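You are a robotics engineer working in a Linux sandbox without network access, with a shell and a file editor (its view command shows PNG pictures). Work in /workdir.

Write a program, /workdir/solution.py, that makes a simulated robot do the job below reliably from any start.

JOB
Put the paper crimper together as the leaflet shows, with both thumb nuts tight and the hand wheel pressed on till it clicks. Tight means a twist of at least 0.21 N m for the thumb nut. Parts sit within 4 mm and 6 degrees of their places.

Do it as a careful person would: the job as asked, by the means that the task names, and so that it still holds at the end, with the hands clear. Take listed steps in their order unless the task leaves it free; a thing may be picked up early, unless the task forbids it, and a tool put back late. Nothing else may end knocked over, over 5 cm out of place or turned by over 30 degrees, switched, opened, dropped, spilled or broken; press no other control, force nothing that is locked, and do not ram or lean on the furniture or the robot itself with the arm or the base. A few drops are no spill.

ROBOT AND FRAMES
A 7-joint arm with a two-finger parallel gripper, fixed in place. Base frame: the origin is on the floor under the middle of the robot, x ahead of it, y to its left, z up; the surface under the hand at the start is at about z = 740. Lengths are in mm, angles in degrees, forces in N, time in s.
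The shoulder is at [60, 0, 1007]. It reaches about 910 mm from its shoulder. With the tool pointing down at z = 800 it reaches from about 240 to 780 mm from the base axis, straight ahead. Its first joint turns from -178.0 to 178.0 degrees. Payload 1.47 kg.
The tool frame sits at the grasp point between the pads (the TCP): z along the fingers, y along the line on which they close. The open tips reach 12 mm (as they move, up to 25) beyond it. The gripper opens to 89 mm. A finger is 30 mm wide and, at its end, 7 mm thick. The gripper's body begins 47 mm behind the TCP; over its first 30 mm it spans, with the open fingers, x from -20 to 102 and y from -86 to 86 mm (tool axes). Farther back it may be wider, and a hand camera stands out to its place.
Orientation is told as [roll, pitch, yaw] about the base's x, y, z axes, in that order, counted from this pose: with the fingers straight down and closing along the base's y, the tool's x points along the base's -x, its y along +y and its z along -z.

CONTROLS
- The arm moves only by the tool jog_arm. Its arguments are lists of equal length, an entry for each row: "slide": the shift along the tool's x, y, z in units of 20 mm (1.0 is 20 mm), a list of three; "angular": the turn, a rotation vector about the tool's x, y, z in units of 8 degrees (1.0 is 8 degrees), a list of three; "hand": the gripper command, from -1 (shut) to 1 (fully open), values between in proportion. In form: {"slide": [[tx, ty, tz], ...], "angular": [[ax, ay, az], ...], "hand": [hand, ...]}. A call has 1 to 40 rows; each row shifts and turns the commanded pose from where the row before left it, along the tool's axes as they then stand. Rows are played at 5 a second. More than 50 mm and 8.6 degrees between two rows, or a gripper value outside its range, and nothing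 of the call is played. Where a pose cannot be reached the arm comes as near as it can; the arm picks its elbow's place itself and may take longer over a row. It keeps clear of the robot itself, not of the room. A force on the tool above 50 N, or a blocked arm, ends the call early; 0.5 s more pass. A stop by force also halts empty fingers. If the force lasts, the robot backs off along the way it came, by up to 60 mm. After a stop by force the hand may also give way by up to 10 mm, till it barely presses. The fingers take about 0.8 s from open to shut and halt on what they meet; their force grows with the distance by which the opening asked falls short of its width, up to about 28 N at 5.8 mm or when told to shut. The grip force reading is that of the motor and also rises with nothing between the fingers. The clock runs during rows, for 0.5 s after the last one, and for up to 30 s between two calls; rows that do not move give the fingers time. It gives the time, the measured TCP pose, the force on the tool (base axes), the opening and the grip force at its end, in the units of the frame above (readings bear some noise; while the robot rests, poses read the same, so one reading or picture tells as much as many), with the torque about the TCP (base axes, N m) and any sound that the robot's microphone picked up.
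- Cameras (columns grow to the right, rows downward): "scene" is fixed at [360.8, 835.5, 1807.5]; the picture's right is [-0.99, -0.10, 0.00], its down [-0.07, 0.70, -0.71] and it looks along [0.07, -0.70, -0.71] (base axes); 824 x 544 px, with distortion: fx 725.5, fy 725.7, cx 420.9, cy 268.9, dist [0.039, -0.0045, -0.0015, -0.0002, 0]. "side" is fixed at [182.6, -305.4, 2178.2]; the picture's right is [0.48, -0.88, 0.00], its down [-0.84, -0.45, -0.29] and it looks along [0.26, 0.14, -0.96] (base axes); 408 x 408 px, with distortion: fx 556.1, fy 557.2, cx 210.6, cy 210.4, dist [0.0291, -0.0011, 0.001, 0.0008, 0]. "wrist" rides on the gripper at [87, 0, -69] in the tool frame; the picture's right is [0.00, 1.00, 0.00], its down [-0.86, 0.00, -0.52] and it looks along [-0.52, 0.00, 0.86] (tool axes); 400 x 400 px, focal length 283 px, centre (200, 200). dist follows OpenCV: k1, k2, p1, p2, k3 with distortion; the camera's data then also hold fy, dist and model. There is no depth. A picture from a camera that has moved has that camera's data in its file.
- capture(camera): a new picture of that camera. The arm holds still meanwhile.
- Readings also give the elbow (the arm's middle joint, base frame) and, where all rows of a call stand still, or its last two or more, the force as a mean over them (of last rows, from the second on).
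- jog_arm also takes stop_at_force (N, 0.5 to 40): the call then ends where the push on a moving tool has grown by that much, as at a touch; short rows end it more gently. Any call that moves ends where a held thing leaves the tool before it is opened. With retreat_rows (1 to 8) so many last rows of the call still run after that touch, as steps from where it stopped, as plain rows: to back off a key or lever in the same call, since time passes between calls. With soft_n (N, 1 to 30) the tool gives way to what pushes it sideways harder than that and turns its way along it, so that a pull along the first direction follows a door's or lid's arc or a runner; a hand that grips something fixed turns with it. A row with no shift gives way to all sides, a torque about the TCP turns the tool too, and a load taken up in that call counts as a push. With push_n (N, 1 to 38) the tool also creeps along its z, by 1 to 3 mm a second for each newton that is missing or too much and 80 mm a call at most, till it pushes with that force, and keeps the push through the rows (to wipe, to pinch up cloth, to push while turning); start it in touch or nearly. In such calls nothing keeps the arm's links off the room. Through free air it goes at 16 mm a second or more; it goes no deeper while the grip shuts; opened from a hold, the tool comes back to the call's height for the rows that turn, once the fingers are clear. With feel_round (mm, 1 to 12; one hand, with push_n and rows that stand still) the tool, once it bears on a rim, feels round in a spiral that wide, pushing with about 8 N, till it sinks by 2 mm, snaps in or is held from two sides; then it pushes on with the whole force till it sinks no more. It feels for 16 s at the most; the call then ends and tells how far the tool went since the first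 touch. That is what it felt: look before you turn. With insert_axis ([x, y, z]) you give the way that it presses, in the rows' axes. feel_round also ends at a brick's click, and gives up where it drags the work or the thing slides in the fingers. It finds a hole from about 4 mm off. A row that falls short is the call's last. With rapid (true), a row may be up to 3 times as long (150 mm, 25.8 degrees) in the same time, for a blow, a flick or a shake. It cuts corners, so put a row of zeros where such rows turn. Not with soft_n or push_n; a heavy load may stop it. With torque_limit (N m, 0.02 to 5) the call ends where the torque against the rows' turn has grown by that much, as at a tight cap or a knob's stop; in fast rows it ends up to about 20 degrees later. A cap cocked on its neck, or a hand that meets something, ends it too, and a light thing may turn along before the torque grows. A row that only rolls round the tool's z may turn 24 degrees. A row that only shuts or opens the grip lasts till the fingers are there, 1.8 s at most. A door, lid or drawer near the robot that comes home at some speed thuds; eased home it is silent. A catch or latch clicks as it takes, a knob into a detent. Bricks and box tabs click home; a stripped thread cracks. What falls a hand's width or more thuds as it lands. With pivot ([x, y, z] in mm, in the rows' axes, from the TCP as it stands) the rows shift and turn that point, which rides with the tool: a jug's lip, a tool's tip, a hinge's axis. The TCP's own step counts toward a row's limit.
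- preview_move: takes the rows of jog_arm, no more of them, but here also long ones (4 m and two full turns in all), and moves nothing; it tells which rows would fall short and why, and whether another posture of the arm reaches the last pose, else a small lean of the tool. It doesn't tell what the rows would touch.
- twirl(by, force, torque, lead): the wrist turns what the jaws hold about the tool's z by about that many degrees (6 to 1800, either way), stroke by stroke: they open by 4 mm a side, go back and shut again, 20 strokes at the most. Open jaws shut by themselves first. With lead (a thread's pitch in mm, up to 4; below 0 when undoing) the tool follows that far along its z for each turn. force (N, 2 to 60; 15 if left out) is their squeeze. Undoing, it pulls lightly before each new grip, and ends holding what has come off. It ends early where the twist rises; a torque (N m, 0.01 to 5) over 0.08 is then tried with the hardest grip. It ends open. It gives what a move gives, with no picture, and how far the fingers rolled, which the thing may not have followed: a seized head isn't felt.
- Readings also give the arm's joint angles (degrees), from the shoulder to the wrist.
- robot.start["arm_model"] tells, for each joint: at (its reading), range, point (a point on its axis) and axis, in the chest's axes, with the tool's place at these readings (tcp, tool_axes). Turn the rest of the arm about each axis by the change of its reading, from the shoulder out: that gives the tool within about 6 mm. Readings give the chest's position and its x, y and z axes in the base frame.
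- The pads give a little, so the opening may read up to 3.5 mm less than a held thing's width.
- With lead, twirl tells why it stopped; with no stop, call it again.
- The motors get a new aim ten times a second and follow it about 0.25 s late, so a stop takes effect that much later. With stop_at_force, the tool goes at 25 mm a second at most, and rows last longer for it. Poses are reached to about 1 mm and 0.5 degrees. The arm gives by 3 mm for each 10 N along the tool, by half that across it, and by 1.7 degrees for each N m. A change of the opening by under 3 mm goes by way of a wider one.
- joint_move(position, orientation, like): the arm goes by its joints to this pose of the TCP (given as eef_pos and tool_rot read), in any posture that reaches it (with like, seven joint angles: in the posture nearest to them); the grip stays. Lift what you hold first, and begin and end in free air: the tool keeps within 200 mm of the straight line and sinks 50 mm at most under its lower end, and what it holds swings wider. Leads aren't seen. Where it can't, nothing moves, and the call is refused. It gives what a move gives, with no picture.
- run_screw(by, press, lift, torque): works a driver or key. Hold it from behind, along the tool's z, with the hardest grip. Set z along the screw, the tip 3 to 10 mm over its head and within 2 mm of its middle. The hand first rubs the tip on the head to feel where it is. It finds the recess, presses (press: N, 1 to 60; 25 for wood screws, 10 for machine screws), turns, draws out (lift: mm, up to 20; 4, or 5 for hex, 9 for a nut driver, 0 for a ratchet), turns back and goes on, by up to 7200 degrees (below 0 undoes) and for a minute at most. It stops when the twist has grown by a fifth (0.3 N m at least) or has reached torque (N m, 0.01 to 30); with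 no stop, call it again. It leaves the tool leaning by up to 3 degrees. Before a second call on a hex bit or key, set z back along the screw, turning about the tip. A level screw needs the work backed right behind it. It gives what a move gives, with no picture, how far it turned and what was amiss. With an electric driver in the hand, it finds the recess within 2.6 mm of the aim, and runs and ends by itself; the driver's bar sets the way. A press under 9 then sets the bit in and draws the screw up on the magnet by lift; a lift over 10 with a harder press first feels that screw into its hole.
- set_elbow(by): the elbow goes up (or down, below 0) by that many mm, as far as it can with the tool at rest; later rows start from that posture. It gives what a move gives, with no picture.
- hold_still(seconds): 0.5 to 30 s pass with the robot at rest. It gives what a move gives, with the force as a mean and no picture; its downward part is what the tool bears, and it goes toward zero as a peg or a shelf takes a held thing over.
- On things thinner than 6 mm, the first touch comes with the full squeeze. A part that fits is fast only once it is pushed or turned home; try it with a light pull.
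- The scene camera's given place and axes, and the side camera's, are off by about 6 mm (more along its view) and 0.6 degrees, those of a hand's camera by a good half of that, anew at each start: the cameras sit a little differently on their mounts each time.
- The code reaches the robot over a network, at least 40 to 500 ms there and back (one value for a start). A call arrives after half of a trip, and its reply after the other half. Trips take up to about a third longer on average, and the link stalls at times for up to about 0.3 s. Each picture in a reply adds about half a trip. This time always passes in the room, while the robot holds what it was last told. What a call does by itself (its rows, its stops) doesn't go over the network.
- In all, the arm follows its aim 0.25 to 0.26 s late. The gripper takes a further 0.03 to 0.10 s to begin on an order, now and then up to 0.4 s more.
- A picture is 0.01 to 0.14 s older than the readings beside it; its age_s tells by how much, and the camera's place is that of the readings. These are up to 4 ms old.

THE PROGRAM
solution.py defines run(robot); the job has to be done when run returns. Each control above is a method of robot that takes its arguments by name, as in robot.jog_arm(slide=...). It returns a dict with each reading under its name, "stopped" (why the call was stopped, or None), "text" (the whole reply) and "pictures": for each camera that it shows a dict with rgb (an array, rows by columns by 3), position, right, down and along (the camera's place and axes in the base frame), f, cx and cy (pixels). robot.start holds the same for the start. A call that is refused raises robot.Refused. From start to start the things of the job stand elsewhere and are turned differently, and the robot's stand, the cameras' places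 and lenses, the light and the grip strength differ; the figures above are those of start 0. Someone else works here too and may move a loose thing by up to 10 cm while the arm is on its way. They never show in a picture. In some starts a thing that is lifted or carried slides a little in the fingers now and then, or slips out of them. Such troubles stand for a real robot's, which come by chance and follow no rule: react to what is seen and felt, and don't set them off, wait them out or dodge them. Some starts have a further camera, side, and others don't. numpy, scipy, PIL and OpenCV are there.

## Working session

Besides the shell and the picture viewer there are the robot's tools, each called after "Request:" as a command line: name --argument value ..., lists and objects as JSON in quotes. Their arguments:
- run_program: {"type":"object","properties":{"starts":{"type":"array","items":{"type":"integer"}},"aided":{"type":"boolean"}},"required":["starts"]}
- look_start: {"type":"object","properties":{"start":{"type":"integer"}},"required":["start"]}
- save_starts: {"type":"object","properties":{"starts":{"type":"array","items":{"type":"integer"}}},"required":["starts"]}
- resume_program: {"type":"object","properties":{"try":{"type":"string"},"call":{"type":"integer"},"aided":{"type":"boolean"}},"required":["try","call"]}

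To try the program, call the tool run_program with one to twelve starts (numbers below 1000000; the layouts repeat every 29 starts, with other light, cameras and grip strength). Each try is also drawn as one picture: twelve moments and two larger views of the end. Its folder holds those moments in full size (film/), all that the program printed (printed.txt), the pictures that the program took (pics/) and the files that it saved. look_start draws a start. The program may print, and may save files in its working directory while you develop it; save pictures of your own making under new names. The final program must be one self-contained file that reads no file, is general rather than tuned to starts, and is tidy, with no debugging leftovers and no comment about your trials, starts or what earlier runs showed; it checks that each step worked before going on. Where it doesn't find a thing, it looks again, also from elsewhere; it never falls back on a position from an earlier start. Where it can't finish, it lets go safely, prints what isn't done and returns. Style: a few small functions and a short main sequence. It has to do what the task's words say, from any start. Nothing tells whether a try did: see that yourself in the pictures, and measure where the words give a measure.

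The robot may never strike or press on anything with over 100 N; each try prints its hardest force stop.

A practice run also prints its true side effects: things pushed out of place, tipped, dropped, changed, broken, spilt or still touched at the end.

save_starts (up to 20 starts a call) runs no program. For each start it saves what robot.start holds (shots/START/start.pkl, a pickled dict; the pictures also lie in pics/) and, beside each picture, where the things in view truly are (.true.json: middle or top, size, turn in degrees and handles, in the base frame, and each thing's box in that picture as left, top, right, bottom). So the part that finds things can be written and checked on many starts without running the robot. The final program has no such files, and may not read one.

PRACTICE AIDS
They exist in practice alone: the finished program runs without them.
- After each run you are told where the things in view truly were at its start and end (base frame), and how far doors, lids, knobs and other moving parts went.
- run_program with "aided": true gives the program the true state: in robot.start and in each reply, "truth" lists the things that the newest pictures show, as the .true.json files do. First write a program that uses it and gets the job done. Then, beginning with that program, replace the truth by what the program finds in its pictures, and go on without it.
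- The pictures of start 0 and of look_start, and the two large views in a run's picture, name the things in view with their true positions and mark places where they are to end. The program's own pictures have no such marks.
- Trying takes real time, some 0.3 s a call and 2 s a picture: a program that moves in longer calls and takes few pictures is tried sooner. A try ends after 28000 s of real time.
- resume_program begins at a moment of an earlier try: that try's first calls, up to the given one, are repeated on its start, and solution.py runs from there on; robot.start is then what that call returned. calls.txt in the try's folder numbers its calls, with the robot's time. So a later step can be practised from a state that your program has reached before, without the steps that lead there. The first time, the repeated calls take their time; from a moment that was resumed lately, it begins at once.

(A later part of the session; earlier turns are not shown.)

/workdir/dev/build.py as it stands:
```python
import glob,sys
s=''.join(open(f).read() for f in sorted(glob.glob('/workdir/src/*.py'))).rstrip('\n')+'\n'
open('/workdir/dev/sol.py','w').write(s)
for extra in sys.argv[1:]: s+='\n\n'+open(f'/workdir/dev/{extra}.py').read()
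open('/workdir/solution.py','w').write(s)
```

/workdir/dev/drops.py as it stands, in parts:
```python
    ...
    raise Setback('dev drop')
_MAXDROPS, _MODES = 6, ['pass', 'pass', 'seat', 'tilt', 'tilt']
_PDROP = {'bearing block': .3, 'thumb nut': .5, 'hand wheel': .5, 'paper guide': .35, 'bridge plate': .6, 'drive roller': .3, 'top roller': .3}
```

Request:
run_program --starts '[290,291,292,293,294,295,296,297,298,299,300,301]' --aided true

```text
start 290: the program ran to its end; ended at 1104 s after 479 calls; force stops 0; side effects: none; picture: runs/024_start290/film.png
truly, at the start (base frame, mm): bearing block middle [684.0, 116.0, 754.0], turned 135.0 degrees; bearing block middle [655.0, -195.0, 754.0], turned 73.0 degrees; bearing block middle [768.0, 174.0, 754.0], turned 125.0 degrees; bearing block middle [458.0, 101.0, 754.0], turned 76.0 degrees; drive roller middle [544.0, 105.0, 761.0], turned 173.0 degrees; top roller middle [609.0, 108.0, 761.0], turned 173.0 degrees; paper guide middle [354.0, -126.0, 748.0], turned -98.0 degrees; paper guide middle [420.0, -8.0, 748.0], turned -5.0 degrees; bridge plate middle [417.0, -362.0, 750.0], turned -2.0 degrees; thumb nut middle [684.0, -300.0, 747.0], turned -6.0 degrees; thumb nut middle [730.0, -190.0, 747.0], turned 57.0 degrees; hand wheel middle [699.0, -356.0, 758.0], turned 81.0 degrees; black straw middle [473.0, 313.0, 745.0], turned -91.0 degrees; black straw middle [520.0, 321.0, 745.0], turned -88.0 degrees; blue straw middle [567.0, 315.0, 745.0], turned -91.0 degrees; wooden bead middle [470.0, 418.0, 747.0], turned 0.0 degrees
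truly, at the end (base frame, mm): bearing block middle [618.0, -9.0, 800.0], turned 90.0 degrees; bearing block middle [618.0, -110.0, 772.0], turned 90.0 degrees; bearing block middle [618.0, -110.0, 800.0], turned 90.0 degrees; bearing block middle [618.0, -9.0, 772.0], turned 90.0 degrees; drive roller middle [618.0, -71.0, 780.0], turned -180.0 degrees; top roller middle [618.0, -60.0, 808.0], turned -180.0 degrees; paper guide middle [575.0, -60.0, 792.0], turned -90.0 degrees; paper guide middle [661.0, -60.0, 792.0], turned -90.0 degrees; bridge plate middle [618.0, -60.0, 825.0], turned -90.0 degrees; thumb nut middle [597.0, -10.0, 842.0], turned -105.0 degrees; thumb nut middle [639.0, -110.0, 842.0], turned 179.0 degrees; hand wheel middle [618.0, -141.0, 780.0], turned 176.0 degrees; roller rest middle [576.0, 112.0, 751.0], turned -97.0 degrees; black straw middle [473.0, 313.0, 745.0], turned -91.0 degrees
The paper crimper is put together.

start 291: the program ran to its end; ended at 865 s after 363 calls; force stops 0; side effects: none; picture: runs/024_start291/film.png
truly, at the start (base frame, mm): bearing block middle [420.0, -201.0, 754.0], turned -27.0 degrees; bearing block middle [689.0, 95.0, 754.0], turned -153.0 degrees; bearing block middle [373.0, 28.0, 754.0], turned -107.0 degrees; bearing block middle [737.0, -11.0, 754.0], turned 163.0 degrees; drive roller middle [491.0, 100.0, 761.0], turned -178.0 degrees; top roller middle [554.0, 112.0, 761.0], turned -178.0 degrees; paper guide middle [324.0, -222.0, 748.0], turned -94.0 degrees; paper guide middle [461.0, -23.0, 748.0], turned 32.0 degrees; bridge plate middle [598.0, -229.0, 750.0], turned 131.0 degrees; thumb nut middle [697.0, -198.0, 747.0], turned -98.0 degrees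; thumb nut middle [717.0, -357.0, 747.0], turned -156.0 degrees; hand wheel middle [799.0, -330.0, 758.0], turned 66.0 degrees; roller rest middle [522.0, 111.0, 751.0], turned -88.0 degrees; black straw middle [473.0, 313.0, 745.0], turned -91.0 degrees; black straw middle [520.0, 321.0, 745.0], turned -88.0 degrees; blue straw middle [567.0, 315.0, 745.0], turned -91.0 degrees
truly, at the end (base frame, mm): bearing block middle [618.0, -110.0, 772.0], turned -90.0 degrees; bearing block middle [618.0, -9.0, 800.0], turned -90.0 degrees; bearing block middle [618.0, -9.0, 772.0], turned -90.0 degrees; bearing block middle [618.0, -109.0, 800.0], turned 90.0 degrees; drive roller middle [618.0, -71.0, 780.0], turned -180.0 degrees; top roller middle [618.0, -61.0, 808.0], turned -180.0 degrees; paper guide middle [661.0, -60.0, 792.0], turned -90.0 degrees; paper guide middle [575.0, -59.0, 792.0], turned 90.0 degrees; bridge plate middle [619.0, -60.0, 825.0], turned 90.0 degrees; thumb nut middle [597.0, -10.0, 842.0], turned -142.0 degrees; thumb nut middle [639.0, -110.0, 842.0], turned -166.0 degrees; hand wheel middle [618.0, -142.0, 780.0], turned 180.0 degrees; roller rest middle [522.0, 111.0, 751.0], turned -88.0 degrees; black straw middle [473.0, 313.0, 745.0], turned -91.0 degrees
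The paper crimper is put together.

start 292: the program ran to its end; ended at 910 s after 362 calls; force stops 0; side effects: none; picture: runs/024_start292/film.png
truly, at the start (base frame, mm): bearing block middle [682.0, 144.0, 754.0], turned -101.0 degrees; bearing block middle [564.0, -215.0, 754.0], turned 117.0 degrees; bearing block middle [625.0, 197.0, 754.0], turned -84.0 degrees; bearing block middle [712.0, 73.0, 754.0], turned -177.0 degrees; drive roller middle [504.0, 141.0, 761.0], turned 176.0 degrees; top roller middle [568.0, 147.0, 761.0], turned 176.0 degrees; paper guide middle [689.0, -429.0, 748.0], turned 82.0 degrees; paper guide middle [475.0, -299.0, 748.0], turned -48.0 degrees; bridge plate middle [419.0, -88.0, 750.0], turned -90.0 degrees; thumb nut middle [725.0, -30.0, 747.0], turned -18.0 degrees; thumb nut middle [698.0, -256.0, 747.0], turned -101.0 degrees; hand wheel middle [679.0, -196.0, 758.0], turned 58.0 degrees
truly, at the end (base frame, mm): bearing block middle [618.0, -110.0, 772.0], turned -91.0 degrees; bearing block middle [618.0, -9.0, 772.0], turned 90.0 degrees; bearing block middle [618.0, -110.0, 800.0], turned -90.0 degrees; bearing block middle [618.0, -9.0, 800.0], turned -90.0 degrees; drive roller middle [618.0, -71.0, 780.0], turned 180.0 degrees; top roller middle [618.0, -59.0, 808.0], turned 0.0 degrees; paper guide middle [576.0, -60.0, 792.0], turned 90.0 degrees; paper guide middle [661.0, -60.0, 792.0], turned -90.0 degrees; bridge plate middle [619.0, -60.0, 825.0], turned 90.0 degrees; thumb nut middle [597.0, -10.0, 842.0], turned -97.0 degrees; thumb nut middle [639.0, -110.0, 842.0], turned -74.0 degrees; hand wheel middle [618.0, -141.0, 780.0], turned 179.0 degrees; roller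 rest middle [536.0, 149.0, 751.0], turned -94.0 degrees; black straw middle [473.0, 313.0, 745.0], turned -91.0 degrees
The paper crimper is put together.

start 293: the program ran to its end; ended at 912 s after 337 calls; force stops 0; side effects: none; picture: runs/024_start293/film.png
truly, at the start (base frame, mm): bearing block middle [496.0, 74.0, 754.0], turned 129.0 degrees; bearing block middle [700.0, -42.0, 754.0], turned 101.0 degrees; bearing block middle [733.0, -115.0, 754.0], turned 9.0 degrees; bearing block middle [731.0, 143.0, 754.0], turned -51.0 degrees; drive roller middle [553.0, 35.0, 761.0], turned -180.0 degrees; top roller middle [617.0, 45.0, 761.0], turned -180.0 degrees; paper guide middle [646.0, -378.0, 748.0], turned -92.0 degrees; paper guide middle [468.0, -478.0, 748.0], turned 97.0 degrees; bridge plate middle [468.0, -139.0, 750.0], turned -5.0 degrees; thumb nut middle [682.0, -279.0, 747.0], turned -13.0 degrees; thumb nut middle [640.0, -57.0, 747.0], turned -139.0 degrees; hand wheel middle [581.0, -304.0, 758.0], turned 70.0 degrees; black straw middle [473.0, 213.0, 745.0], turned -91.0 degrees; black straw middle [520.0, 221.0, 745.0], turned -88.0 degrees; roller rest middle [584.0, 45.0, 751.0], turned -90.0 degrees; blue straw middle [567.0, 215.0, 745.0], turned -91.0 degrees
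truly, at the end (base frame, mm): bearing block middle [618.0, -109.0, 772.0], turned 90.0 degrees; bearing block middle [618.0, -210.0, 772.0], turned 90.0 degrees; bearing block middle [618.0, -109.0, 800.0], turned 90.0 degrees; bearing block middle [619.0, -210.0, 800.0], turned 90.0 degrees; drive roller middle [618.0, -172.0, 780.0], turned -180.0 degrees; top roller middle [618.0, -161.0, 808.0], turned -180.0 degrees; paper guide middle [575.0, -160.0, 792.0], turned -90.0 degrees; paper guide middle [661.0, -160.0, 792.0], turned 90.0 degrees; bridge plate middle [618.0, -161.0, 825.0], turned -90.0 degrees; thumb nut middle [639.0, -210.0, 842.0], turned -133.0 degrees; thumb nut middle [597.0, -110.0, 842.0], turned 100.0 degrees; hand wheel middle [618.0, -242.0, 780.0], turned 179.0 degrees; roller rest middle [584.0, 45.0, 751.0], turned -90.0 degrees; black straw middle [473.0, 213.0, 745.0], turned -91.0 degrees; black straw middle [520.0, 221.0, 745.0], turned -88.0 degrees; blue straw middle [567.0, 215.0, 745.0], turned -91.0 degrees
The paper crimper is put together.

start 294: the program ran to its end; ended at 830 s after 353 calls; force stops 0; side effects: none; picture: runs/024_start294/film.png
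truly, at the start (base frame, mm): bearing block middle [745.0, 21.0, 754.0], turned -9.0 degrees; bearing block middle [377.0, 132.0, 754.0], turned -37.0 degrees; bearing block middle [664.0, 215.0, 754.0], turned 107.0 degrees; bearing block middle [442.0, 100.0, 754.0], turned 89.0 degrees; drive roller middle [525.0, 113.0, 761.0], turned 177.0 degrees; top roller middle [589.0, 120.0, 761.0], turned 177.0 degrees; paper guide middle [722.0, -402.0, 748.0], turned 35.0 degrees; paper guide middle [728.0, -182.0, 748.0], turned -161.0 degrees; bridge plate middle [513.0, -123.0, 750.0], turned 147.0 degrees; thumb nut middle [726.0, 84.0, 747.0], turned 128.0 degrees; thumb nut middle [403.0, -153.0, 747.0], turned 16.0 degrees; hand wheel middle [613.0, -225.0, 758.0], turned 70.0 degrees; black straw middle [473.0, 313.0, 745.0], turned -91.0 degrees; black straw middle [520.0, 321.0, 745.0], turned -88.0 degrees; wooden bead middle [470.0, 418.0, 747.0], turned 0.0 degrees; blue straw middle [567.0, 315.0, 745.0], turned -91.0 degrees
truly, at the end (base frame, mm): bearing block middle [618.0, -109.0, 800.0], turned -90.0 degrees; bearing block middle [619.0, -9.0, 772.0], turned -90.0 degrees; bearing block middle [618.0, -9.0, 800.0], turned 90.0 degrees; bearing block middle [618.0, -110.0, 772.0], turned 90.0 degrees; drive roller middle [618.0, -71.0, 780.0], turned 180.0 degrees; top roller middle [618.0, -59.0, 808.0], turned 180.0 degrees; paper guide middle [576.0, -60.0, 792.0], turned 90.0 degrees; paper guide middle [661.0, -60.0, 792.0], turned 90.0 degrees; bridge plate middle [619.0, -60.0, 825.0], turned -90.0 degrees; thumb nut middle [639.0, -110.0, 842.0], turned 18.0 degrees; thumb nut middle [597.0, -10.0, 842.0], turned -13.0 degrees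; hand wheel middle [618.0, -141.0, 780.0], turned 179.0 degrees; roller rest middle [557.0, 122.0, 751.0], turned -93.0 degrees; black straw middle [473.0, 313.0, 745.0], turned -91.0 degrees
The paper crimper is put together.

start 295: the program ran to its end; ended at 965 s after 394 calls; force stops 0; side effects: none; picture: runs/024_start295/film.png
truly, at the start (base frame, mm): bearing block middle [368.0, -69.0, 754.0], turned 18.0 degrees; bearing block middle [718.0, -188.0, 754.0], turned -96.0 degrees; bearing block middle [464.0, -74.0, 754.0], turned 46.0 degrees; bearing block middle [692.0, 28.0, 754.0], turned 41.0 degrees; drive roller middle [539.0, 96.0, 761.0], turned 178.0 degrees; top roller middle [603.0, 103.0, 761.0], turned 178.0 degrees; paper guide middle [574.0, -391.0, 748.0], turned 88.0 degrees; paper guide middle [785.0, -327.0, 748.0], turned 85.0 degrees; bridge plate middle [463.0, -301.0, 750.0], turned -67.0 degrees; thumb nut middle [737.0, -117.0, 747.0], turned 39.0 degrees; thumb nut middle [659.0, -230.0, 747.0], turned 67.0 degrees; hand wheel middle [746.0, -244.0, 758.0], turned 52.0 degrees; black straw middle [473.0, 263.0, 745.0], turned -91.0 degrees; black straw middle [520.0, 271.0, 745.0], turned -88.0 degrees; wooden bead middle [470.0, 368.0, 747.0], turned 0.0 degrees; blue straw middle [567.0, 265.0, 745.0], turned -91.0 degrees
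truly, at the end (base frame, mm): bearing block middle [618.0, -59.0, 772.0], turned 90.0 degrees; bearing block middle [618.0, -161.0, 800.0], turned -90.0 degrees; bearing block middle [618.0, -160.0, 772.0], turned 90.0 degrees; bearing block middle [618.0, -59.0, 800.0], turned 90.0 degrees; drive roller middle [618.0, -122.0, 780.0], turned 180.0 degrees; top roller middle [617.0, -111.0, 808.0], turned 180.0 degrees; paper guide middle [661.0, -110.0, 792.0], turned 90.0 degrees; paper guide middle [575.0, -111.0, 792.0], turned 90.0 degrees; bridge plate middle [618.0, -111.0, 825.0], turned 90.0 degrees; thumb nut middle [639.0, -160.0, 842.0], turned 77.0 degrees; thumb nut middle [597.0, -60.0, 842.0], turned -90.0 degrees; hand wheel middle [618.0, -192.0, 780.0], turned 122.0 degrees; roller rest middle [570.0, 104.0, 751.0], turned -92.0 degrees; black straw middle [473.0, 263.0, 745.0], turned -91.0 degrees; black straw middle [520.0, 271.0, 745.0], turned -88.0 degrees; blue straw middle [567.0, 265.0, 745.0], turned -91.0 degrees
The paper crimper is put together.

start 296: the program ran to its end; ended at 910 s after 358 calls; force stops 0; side effects: none; picture: runs/024_start296/film.png
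truly, at the start (base frame, mm): bearing block middle [739.0, -71.0, 754.0], turned 10.0 degrees; bearing block middle [477.0, -11.0, 754.0], turned 1.0 degrees; bearing block middle [600.0, -36.0, 754.0], turned 144.0 degrees; bearing block middle [671.0, 0.0, 754.0], turned -67.0 degrees; drive roller middle [529.0, 57.0, 761.0], turned 179.0 degrees; top roller middle [593.0, 65.0, 761.0], turned 179.0 degrees; paper guide middle [716.0, -260.0, 748.0], turned -21.0 degrees; paper guide middle [633.0, -359.0, 748.0], turned 173.0 degrees; bridge plate middle [424.0, -224.0, 750.0], turned 125.0 degrees; thumb nut middle [506.0, -386.0, 747.0], turned -148.0 degrees; thumb nut middle [422.0, -396.0, 747.0], turned -99.0 degrees; hand wheel middle [754.0, -420.0, 758.0], turned 100.0 degrees; roller rest middle [560.0, 66.0, 751.0], turned -91.0 degrees; black straw middle [473.0, 213.0, 745.0], turned -91.0 degrees; black straw middle [520.0, 221.0, 745.0], turned -88.0 degrees; blue straw middle [567.0, 215.0, 745.0], turned -91.0 degrees
truly, at the end (base frame, mm): bearing block middle [619.0, -210.0, 800.0], turned 90.0 degrees; bearing block middle [618.0, -109.0, 772.0], turned 90.0 degrees; bearing block middle [618.0, -211.0, 772.0], turned -90.0 degrees; bearing block middle [619.0, -109.0, 800.0], turned -90.0 degrees; drive roller middle [618.0, -172.0, 780.0], turned -180.0 degrees; top roller middle [619.0, -161.0, 808.0], turned 0.0 degrees; paper guide middle [576.0, -160.0, 792.0], turned 90.0 degrees; paper guide middle [662.0, -160.0, 792.0], turned 90.0 degrees; bridge plate middle [619.0, -160.0, 825.0], turned 90.0 degrees; thumb nut middle [639.0, -210.0, 842.0], turned -167.0 degrees; thumb nut middle [597.0, -110.0, 842.0], turned -103.0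 degrees; hand wheel middle [619.0, -242.0, 780.0], turned 2.0 degrees; roller rest middle [562.0, 66.0, 751.0], turned -91.0 degrees; black straw middle [473.0, 213.0, 745.0], turned -91.0 degrees; black straw middle [520.0, 221.0, 745.0], turned -88.0 degrees; blue straw middle [567.0, 215.0, 745.0], turned -91.0 degrees
The paper crimper is put together.

start 297: the program ran to its end; ended at 930 s after 339 calls; force stops 0; side effects: none; picture: runs/024_start297/film.png
truly, at the start (base frame, mm): bearing block middle [724.0, -22.0, 754.0], turned 57.0 degrees; bearing block middle [465.0, -93.0, 754.0], turned 94.0 degrees; bearing block middle [646.0, -33.0, 754.0], turned 81.0 degrees; bearing block middle [733.0, 79.0, 754.0], turned -84.0 degrees; drive roller middle [492.0, 37.0, 761.0], turned -174.0 degrees; top roller middle [554.0, 54.0, 761.0], turned -174.0 degrees; paper guide middle [613.0, -320.0, 748.0], turned 39.0 degrees; paper guide middle [437.0, -349.0, 748.0], turned -30.0 degrees; bridge plate middle [409.0, -239.0, 750.0], turned -144.0 degrees; thumb nut middle [721.0, -212.0, 747.0], turned 121.0 degrees; thumb nut middle [621.0, -519.0, 747.0], turned 3.0 degrees; hand wheel middle [610.0, -443.0, 758.0], turned 89.0 degrees; roller rest middle [522.0, 50.0, 751.0], turned -84.0 degrees; black straw middle [473.0, 213.0, 745.0], turned -91.0 degrees; black straw middle [520.0, 221.0, 745.0], turned -88.0 degrees; blue straw middle [567.0, 215.0, 745.0], turned -91.0 degrees
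truly, at the end (base frame, mm): bearing block middle [618.0, -109.0, 800.0], turned -90.0 degrees; bearing block middle [619.0, -109.0, 772.0], turned 89.0 degrees; bearing block middle [618.0, -210.0, 772.0], turned 91.0 degrees; bearing block middle [618.0, -210.0, 800.0], turned -90.0 degrees; drive roller middle [619.0, -171.0, 780.0], turned 180.0 degrees; top roller middle [618.0, -161.0, 808.0], turned 180.0 degrees; paper guide middle [576.0, -160.0, 792.0], turned 90.0 degrees; paper guide middle [662.0, -160.0, 792.0], turned -90.0 degrees; bridge plate middle [618.0, -160.0, 825.0], turned 90.0 degrees; thumb nut middle [597.0, -110.0, 842.0], turned 137.0 degrees; thumb nut middle [639.0, -210.0, 842.0], turned -10.0 degrees; hand wheel middle [619.0, -242.0, 780.0], turned 179.0 degrees; roller rest middle [522.0, 50.0, 751.0], turned -84.0 degrees; black straw middle [473.0, 213.0, 745.0], turned -91.0 degrees; black straw middle [520.0, 221.0, 745.0], turned -88.0 degrees; blue straw middle [567.0, 215.0, 745.0], turned -91.0 degrees
The paper crimper is put together.

start 298: the program ran to its end; ended at 892 s after 359 calls; force stops 0; side effects: none; picture: runs/024_start298/film.png
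truly, at the start (base frame, mm): bearing block middle [426.0, -159.0, 754.0], turned 164.0 degrees; bearing block middle [673.0, -304.0, 754.0], turned 77.0 degrees; bearing block middle [752.0, 132.0, 754.0], turned -110.0 degrees; bearing block middle [677.0, 92.0, 754.0], turned -153.0 degrees; drive roller middle [473.0, 14.0, 761.0], turned 173.0 degrees; top roller middle [538.0, 16.0, 761.0], turned 173.0 degrees; paper guide middle [564.0, -385.0, 748.0], turned 102.0 degrees; paper guide middle [632.0, -503.0, 748.0], turned -146.0 degrees; bridge plate middle [431.0, -430.0, 750.0], turned -75.0 degrees; thumb nut middle [616.0, -26.0, 747.0], turned -35.0 degrees; thumb nut middle [473.0, -327.0, 747.0], turned -41.0 degrees; hand wheel middle [790.0, -415.0, 758.0], turned 96.0 degrees; roller rest middle [505.0, 20.0, 751.0], turned -97.0 degrees; black straw middle [473.0, 213.0, 745.0], turned -91.0 degrees; black straw middle [520.0, 221.0, 745.0], turned -88.0 degrees; blue straw middle [567.0, 215.0, 745.0], turned -91.0 degrees
truly, at the end (base frame, mm): bearing block middle [618.0, -109.0, 772.0], turned 90.0 degrees; bearing block middle [618.0, -109.0, 800.0], turned 90.0 degrees; bearing block middle [619.0, -210.0, 800.0], turned 90.0 degrees; bearing block middle [618.0, -211.0, 772.0], turned -90.0 degrees; drive roller middle [618.0, -171.0, 780.0], turned -180.0 degrees; top roller middle [619.0, -160.0, 808.0], turned 0.0 degrees; paper guide middle [662.0, -160.0, 792.0], turned 90.0 degrees; paper guide middle [576.0, -160.0, 792.0], turned -90.0 degrees; bridge plate middle [618.0, -160.0, 825.0], turned -90.0 degrees; thumb nut middle [639.0, -210.0, 842.0], turned 77.0 degrees; thumb nut middle [597.0, -110.0, 842.0], turned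 -76.0 degrees; hand wheel middle [618.0, -242.0, 780.0], turned 2.0 degrees; roller rest middle [505.0, 20.0, 751.0], turned -97.0 degrees; black straw middle [473.0, 213.0, 745.0], turned -91.0 degrees; black straw middle [520.0, 221.0, 745.0], turned -88.0 degrees; blue straw middle [567.0, 215.0, 745.0], turned -91.0 degrees
The paper crimper is put together.

start 299: the program ran to its end; ended at 834 s after 346 calls; force stops 0; side effects: none; picture: runs/024_start299/film.png
truly, at the start (base frame, mm): bearing block middle [643.0, -211.0, 754.0], turned -130.0 degrees; bearing block middle [433.0, -67.0, 754.0], turned 179.0 degrees; bearing block middle [437.0, 219.0, 754.0], turned 176.0 degrees; bearing block middle [546.0, 43.0, 754.0], turned -176.0 degrees; drive roller middle [632.0, 104.0, 761.0], turned -178.0 degrees; top roller middle [695.0, 116.0, 761.0], turned -178.0 degrees; paper guide middle [629.0, -283.0, 748.0], turned -57.0 degrees; paper guide middle [824.0, -353.0, 748.0], turned -153.0 degrees; bridge plate middle [542.0, -240.0, 750.0], turned -92.0 degrees; thumb nut middle [432.0, -201.0, 747.0], turned 121.0 degrees; thumb nut middle [721.0, -141.0, 747.0], turned -71.0 degrees; hand wheel middle [709.0, -281.0, 758.0], turned 105.0 degrees; roller rest middle [663.0, 115.0, 751.0], turned -88.0 degrees
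truly, at the end (base frame, mm): bearing block middle [617.0, -110.0, 800.0], turned -90.0 degrees; bearing block middle [618.0, -9.0, 772.0], turned 90.0 degrees; bearing block middle [617.0, -9.0, 800.0], turned -90.0 degrees; drive roller middle [618.0, -71.0, 780.0], turned 180.0 degrees; top roller middle [617.0, -61.0, 808.0], turned 180.0 degrees; paper guide middle [661.0, -60.0, 792.0], turned -90.0 degrees; paper guide middle [576.0, -60.0, 792.0], turned -90.0 degrees; bridge plate middle [618.0, -61.0, 825.0], turned 90.0 degrees; thumb nut middle [597.0, -10.0, 842.0], turned 107.0 degrees; thumb nut middle [639.0, -110.0, 842.0], turned -47.0 degrees; hand wheel middle [618.0, -142.0, 780.0], turned 179.0 degrees; roller rest middle [663.0, 115.0, 751.0], turned -88.0 degrees; black straw middle [473.0, 313.0, 745.0], turned -91.0 degrees
The paper crimper is put together.

start 300: the program ran to its end; ended at 1303 s after 539 calls; force stops 0; side effects: none; picture: runs/024_start300/film.png
truly, at the start (base frame, mm): bearing block middle [698.0, 121.0, 754.0], turned -31.0 degrees; bearing block middle [520.0, -88.0, 754.0], turned 110.0 degrees; bearing block middle [639.0, -26.0, 754.0], turned -9.0 degrees; bearing block middle [681.0, -280.0, 754.0], turned 105.0 degrees; drive roller middle [455.0, 28.0, 761.0], turned 177.0 degrees; top roller middle [520.0, 35.0, 761.0], turned 177.0 degrees; paper guide middle [449.0, -100.0, 748.0], turned -153.0 degrees; paper guide middle [562.0, -308.0, 748.0], turned -48.0 degrees; bridge plate middle [414.0, -241.0, 750.0], turned 55.0 degrees; thumb nut middle [577.0, -460.0, 747.0], turned 49.0 degrees; thumb nut middle [737.0, -262.0, 747.0], turned -118.0 degrees; hand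 wheel middle [710.0, -418.0, 758.0], turned 63.0 degrees; roller rest middle [487.0, 36.0, 751.0], turned -93.0 degrees; black straw middle [473.0, 213.0, 745.0], turned -91.0 degrees; black straw middle [520.0, 221.0, 745.0], turned -88.0 degrees; blue straw middle [567.0, 215.0, 745.0], turned -91.0 degrees
truly, at the end (base frame, mm): bearing block middle [618.0, -109.0, 800.0], turned -90.0 degrees; bearing block middle [619.0, -109.0, 772.0], turned 90.0 degrees; bearing block middle [618.0, -210.0, 772.0], turned -90.0 degrees; bearing block middle [618.0, -210.0, 800.0], turned 90.0 degrees; drive roller middle [618.0, -171.0, 780.0], turned -180.0 degrees; top roller middle [618.0, -160.0, 808.0], turned 0.0 degrees; paper guide middle [575.0, -160.0, 792.0], turned 90.0 degrees; paper guide middle [662.0, -160.0, 792.0], turned -90.0 degrees; bridge plate middle [619.0, -161.0, 825.0], turned -90.0 degrees; thumb nut middle [597.0, -110.0, 842.0], turned 16.0 degrees; thumb nut middle [639.0, -210.0, 842.0], turned -109.0 degrees; hand wheel middle [618.0, -242.0, 780.0], turned 1.0 degrees; roller rest middle [488.0, 36.0, 751.0], turned -93.0 degrees; black straw middle [473.0, 213.0, 745.0], turned -91.0 degrees; black straw middle [520.0, 221.0, 745.0], turned -88.0 degrees; blue straw middle [567.0, 215.0, 745.0], turned -91.0 degrees
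The paper crimper is put together.

start 301: the program ran to its end; ended at 795 s after 340 calls; force stops 0; side effects: none; picture: runs/024_start301/film.png
truly, at the start (base frame, mm): bearing block middle [578.0, 13.0, 754.0], turned 84.0 degrees; bearing block middle [719.0, 264.0, 754.0], turned -8.0 degrees; bearing block middle [561.0, -30.0, 754.0], turned 5.0 degrees; bearing block middle [381.0, 195.0, 754.0], turned 96.0 degrees; drive roller middle [586.0, 288.0, 761.0], turned -162.0 degrees; top roller middle [644.0, 317.0, 761.0], turned -162.0 degrees; paper guide middle [814.0, -168.0, 748.0], turned 173.0 degrees; paper guide middle [680.0, 18.0, 748.0], turned -7.0 degrees; bridge plate middle [523.0, -159.0, 750.0], turned 138.0 degrees; thumb nut middle [734.0, -139.0, 747.0], turned -106.0 degrees; thumb nut middle [494.0, 182.0, 747.0], turned -18.0 degrees; hand wheel middle [669.0, -66.0, 758.0], turned 58.0 degrees
truly, at the end (base frame, mm): bearing block middle [619.0, 191.0, 800.0], turned 90.0 degrees; bearing block middle [619.0, 90.0, 800.0], turned -90.0 degrees; bearing block middle [618.0, 90.0, 772.0], turned 90.0 degrees; bearing block middle [618.0, 191.0, 772.0], turned 90.0 degrees; drive roller middle [618.0, 128.0, 780.0], turned -180.0 degrees; top roller middle [618.0, 140.0, 808.0], turned -180.0 degrees; paper guide middle [575.0, 141.0, 792.0], turned -90.0 degrees; paper guide middle [662.0, 140.0, 792.0], turned 90.0 degrees; bridge plate middle [618.0, 140.0, 825.0], turned 90.0 degrees; thumb nut middle [639.0, 90.0, 842.0], turned -138.0 degrees; thumb nut middle [597.0, 190.0, 842.0], turned 16.0 degrees; hand wheel middle [618.0, 58.0, 780.0], turned 1.0 degrees
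The paper crimper is put together.
```

```bash
cd /workdir; python dev/sum.py 024 | cut -c1-150 | awk '!s[$0]++' | head -70
```

```text
290(L0) t1104 fitted 12 setdowns 5 The paper crimper is put together.
      @35  the bearing block has slid in the fingers
      @199  the top roller has slid in the fingers
      @255  the paper guide has slid in the fingers
      @305  the paper guide has not come up
291(L1) t865 fitted 12 setdowns 2 The paper crimper is put together.
      @240  the fingers missed the thumb nut
292(L2) t910 fitted 12 setdowns 1 The paper crimper is put together.
      @45  the bearing block is no longer there
293(L3) t911 fitted 12 setdowns 1 The paper crimper is put together.
294(L4) t830 fitted 12 setdowns 2 The paper crimper is put together.
295(L5) t965 fitted 12 setdowns 3 The paper crimper is put together.
      @97  the fingers missed the bearing block
296(L6) t910 fitted 12 setdowns 2 The paper crimper is put together.
297(L7) t930 fitted 12 setdowns 1 The paper crimper is put together.
298(L8) t892 fitted 12 setdowns 2 The paper crimper is put together.
299(L9) t834 fitted 12 setdowns 1 The paper crimper is put together.
300(L10) t1303 fitted 12 setdowns 5 The paper crimper is put together.
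      @98  the bearing block has not come up
      @124  the bearing block has slid in the fingers
      @222  the paper guide has not come up
      @234 find_stray STRAY paper guide spot [-66.  67.  18.] -> up 0.10 s0.32 TRUE err [-95.6  18.5  -6.5] tilt 0
      @262  the paper guide has slid in the fingers
      @293  the held thing left the tool; the commanded pose is now the measured one
      @345  the paper guide has slid in the fingers
      #440 feel
301(L11) t795 fitted 12 setdowns 1 The paper crimper is put together.
```

View /workdir/runs/024_start299/film.png

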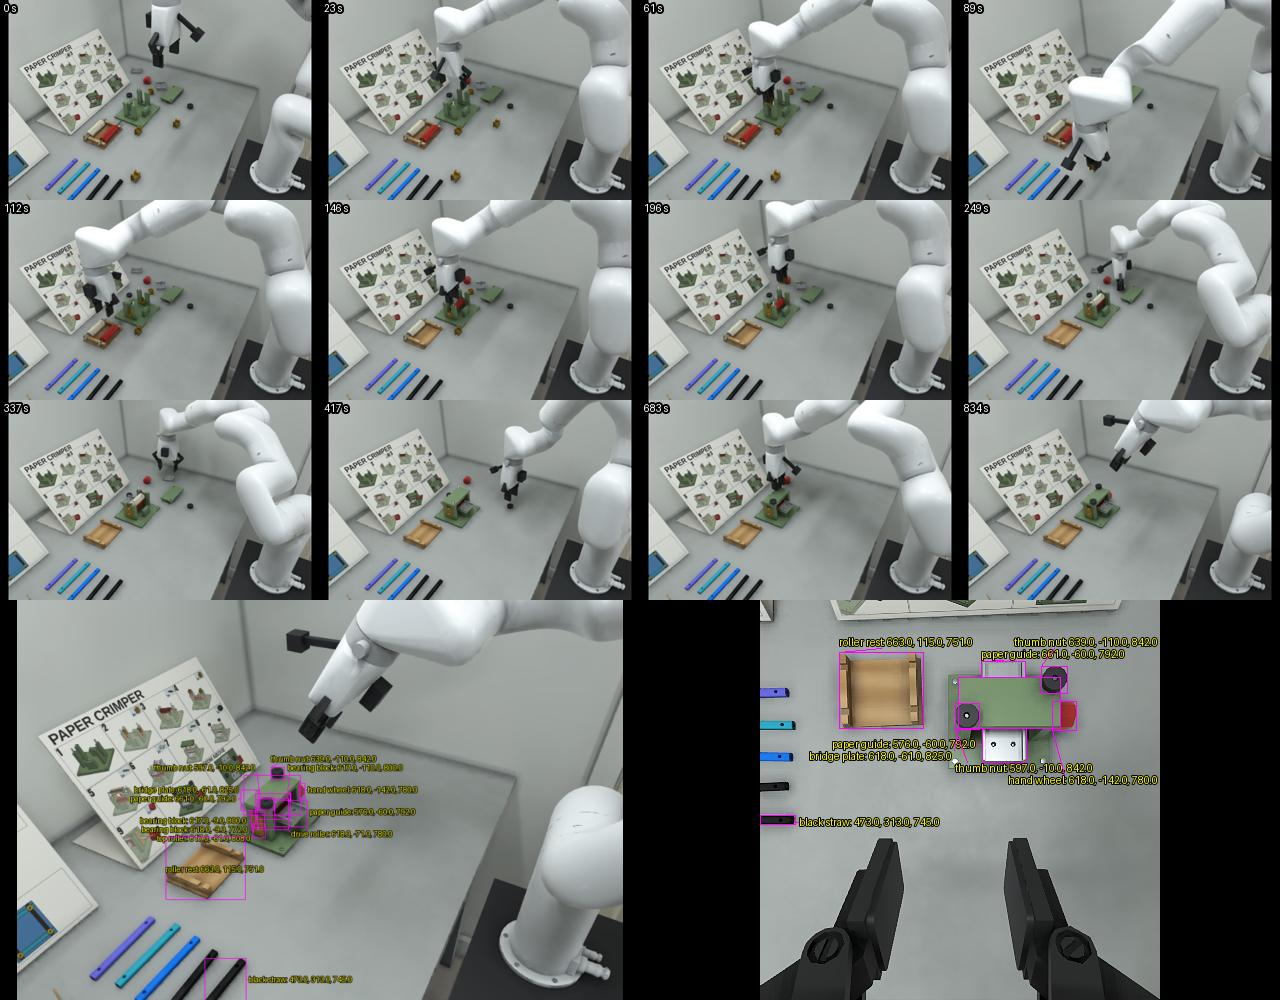

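```bash
cd /workdir && sed -i "s/_MAXDROPS, _MODES = 6,/_MAXDROPS, _MODES = 4,/; s/'bearing block': .3, 'thumb nut': .5/'bearing block': .15, 'thumb nut': .5/; s/'drive roller': .3, 'top roller': .3/'drive roller': .2, 'top roller': .2/" dev/drops.py && python dev/build.py harness drops && python -c "import solution"
```

```text
(no output)
```

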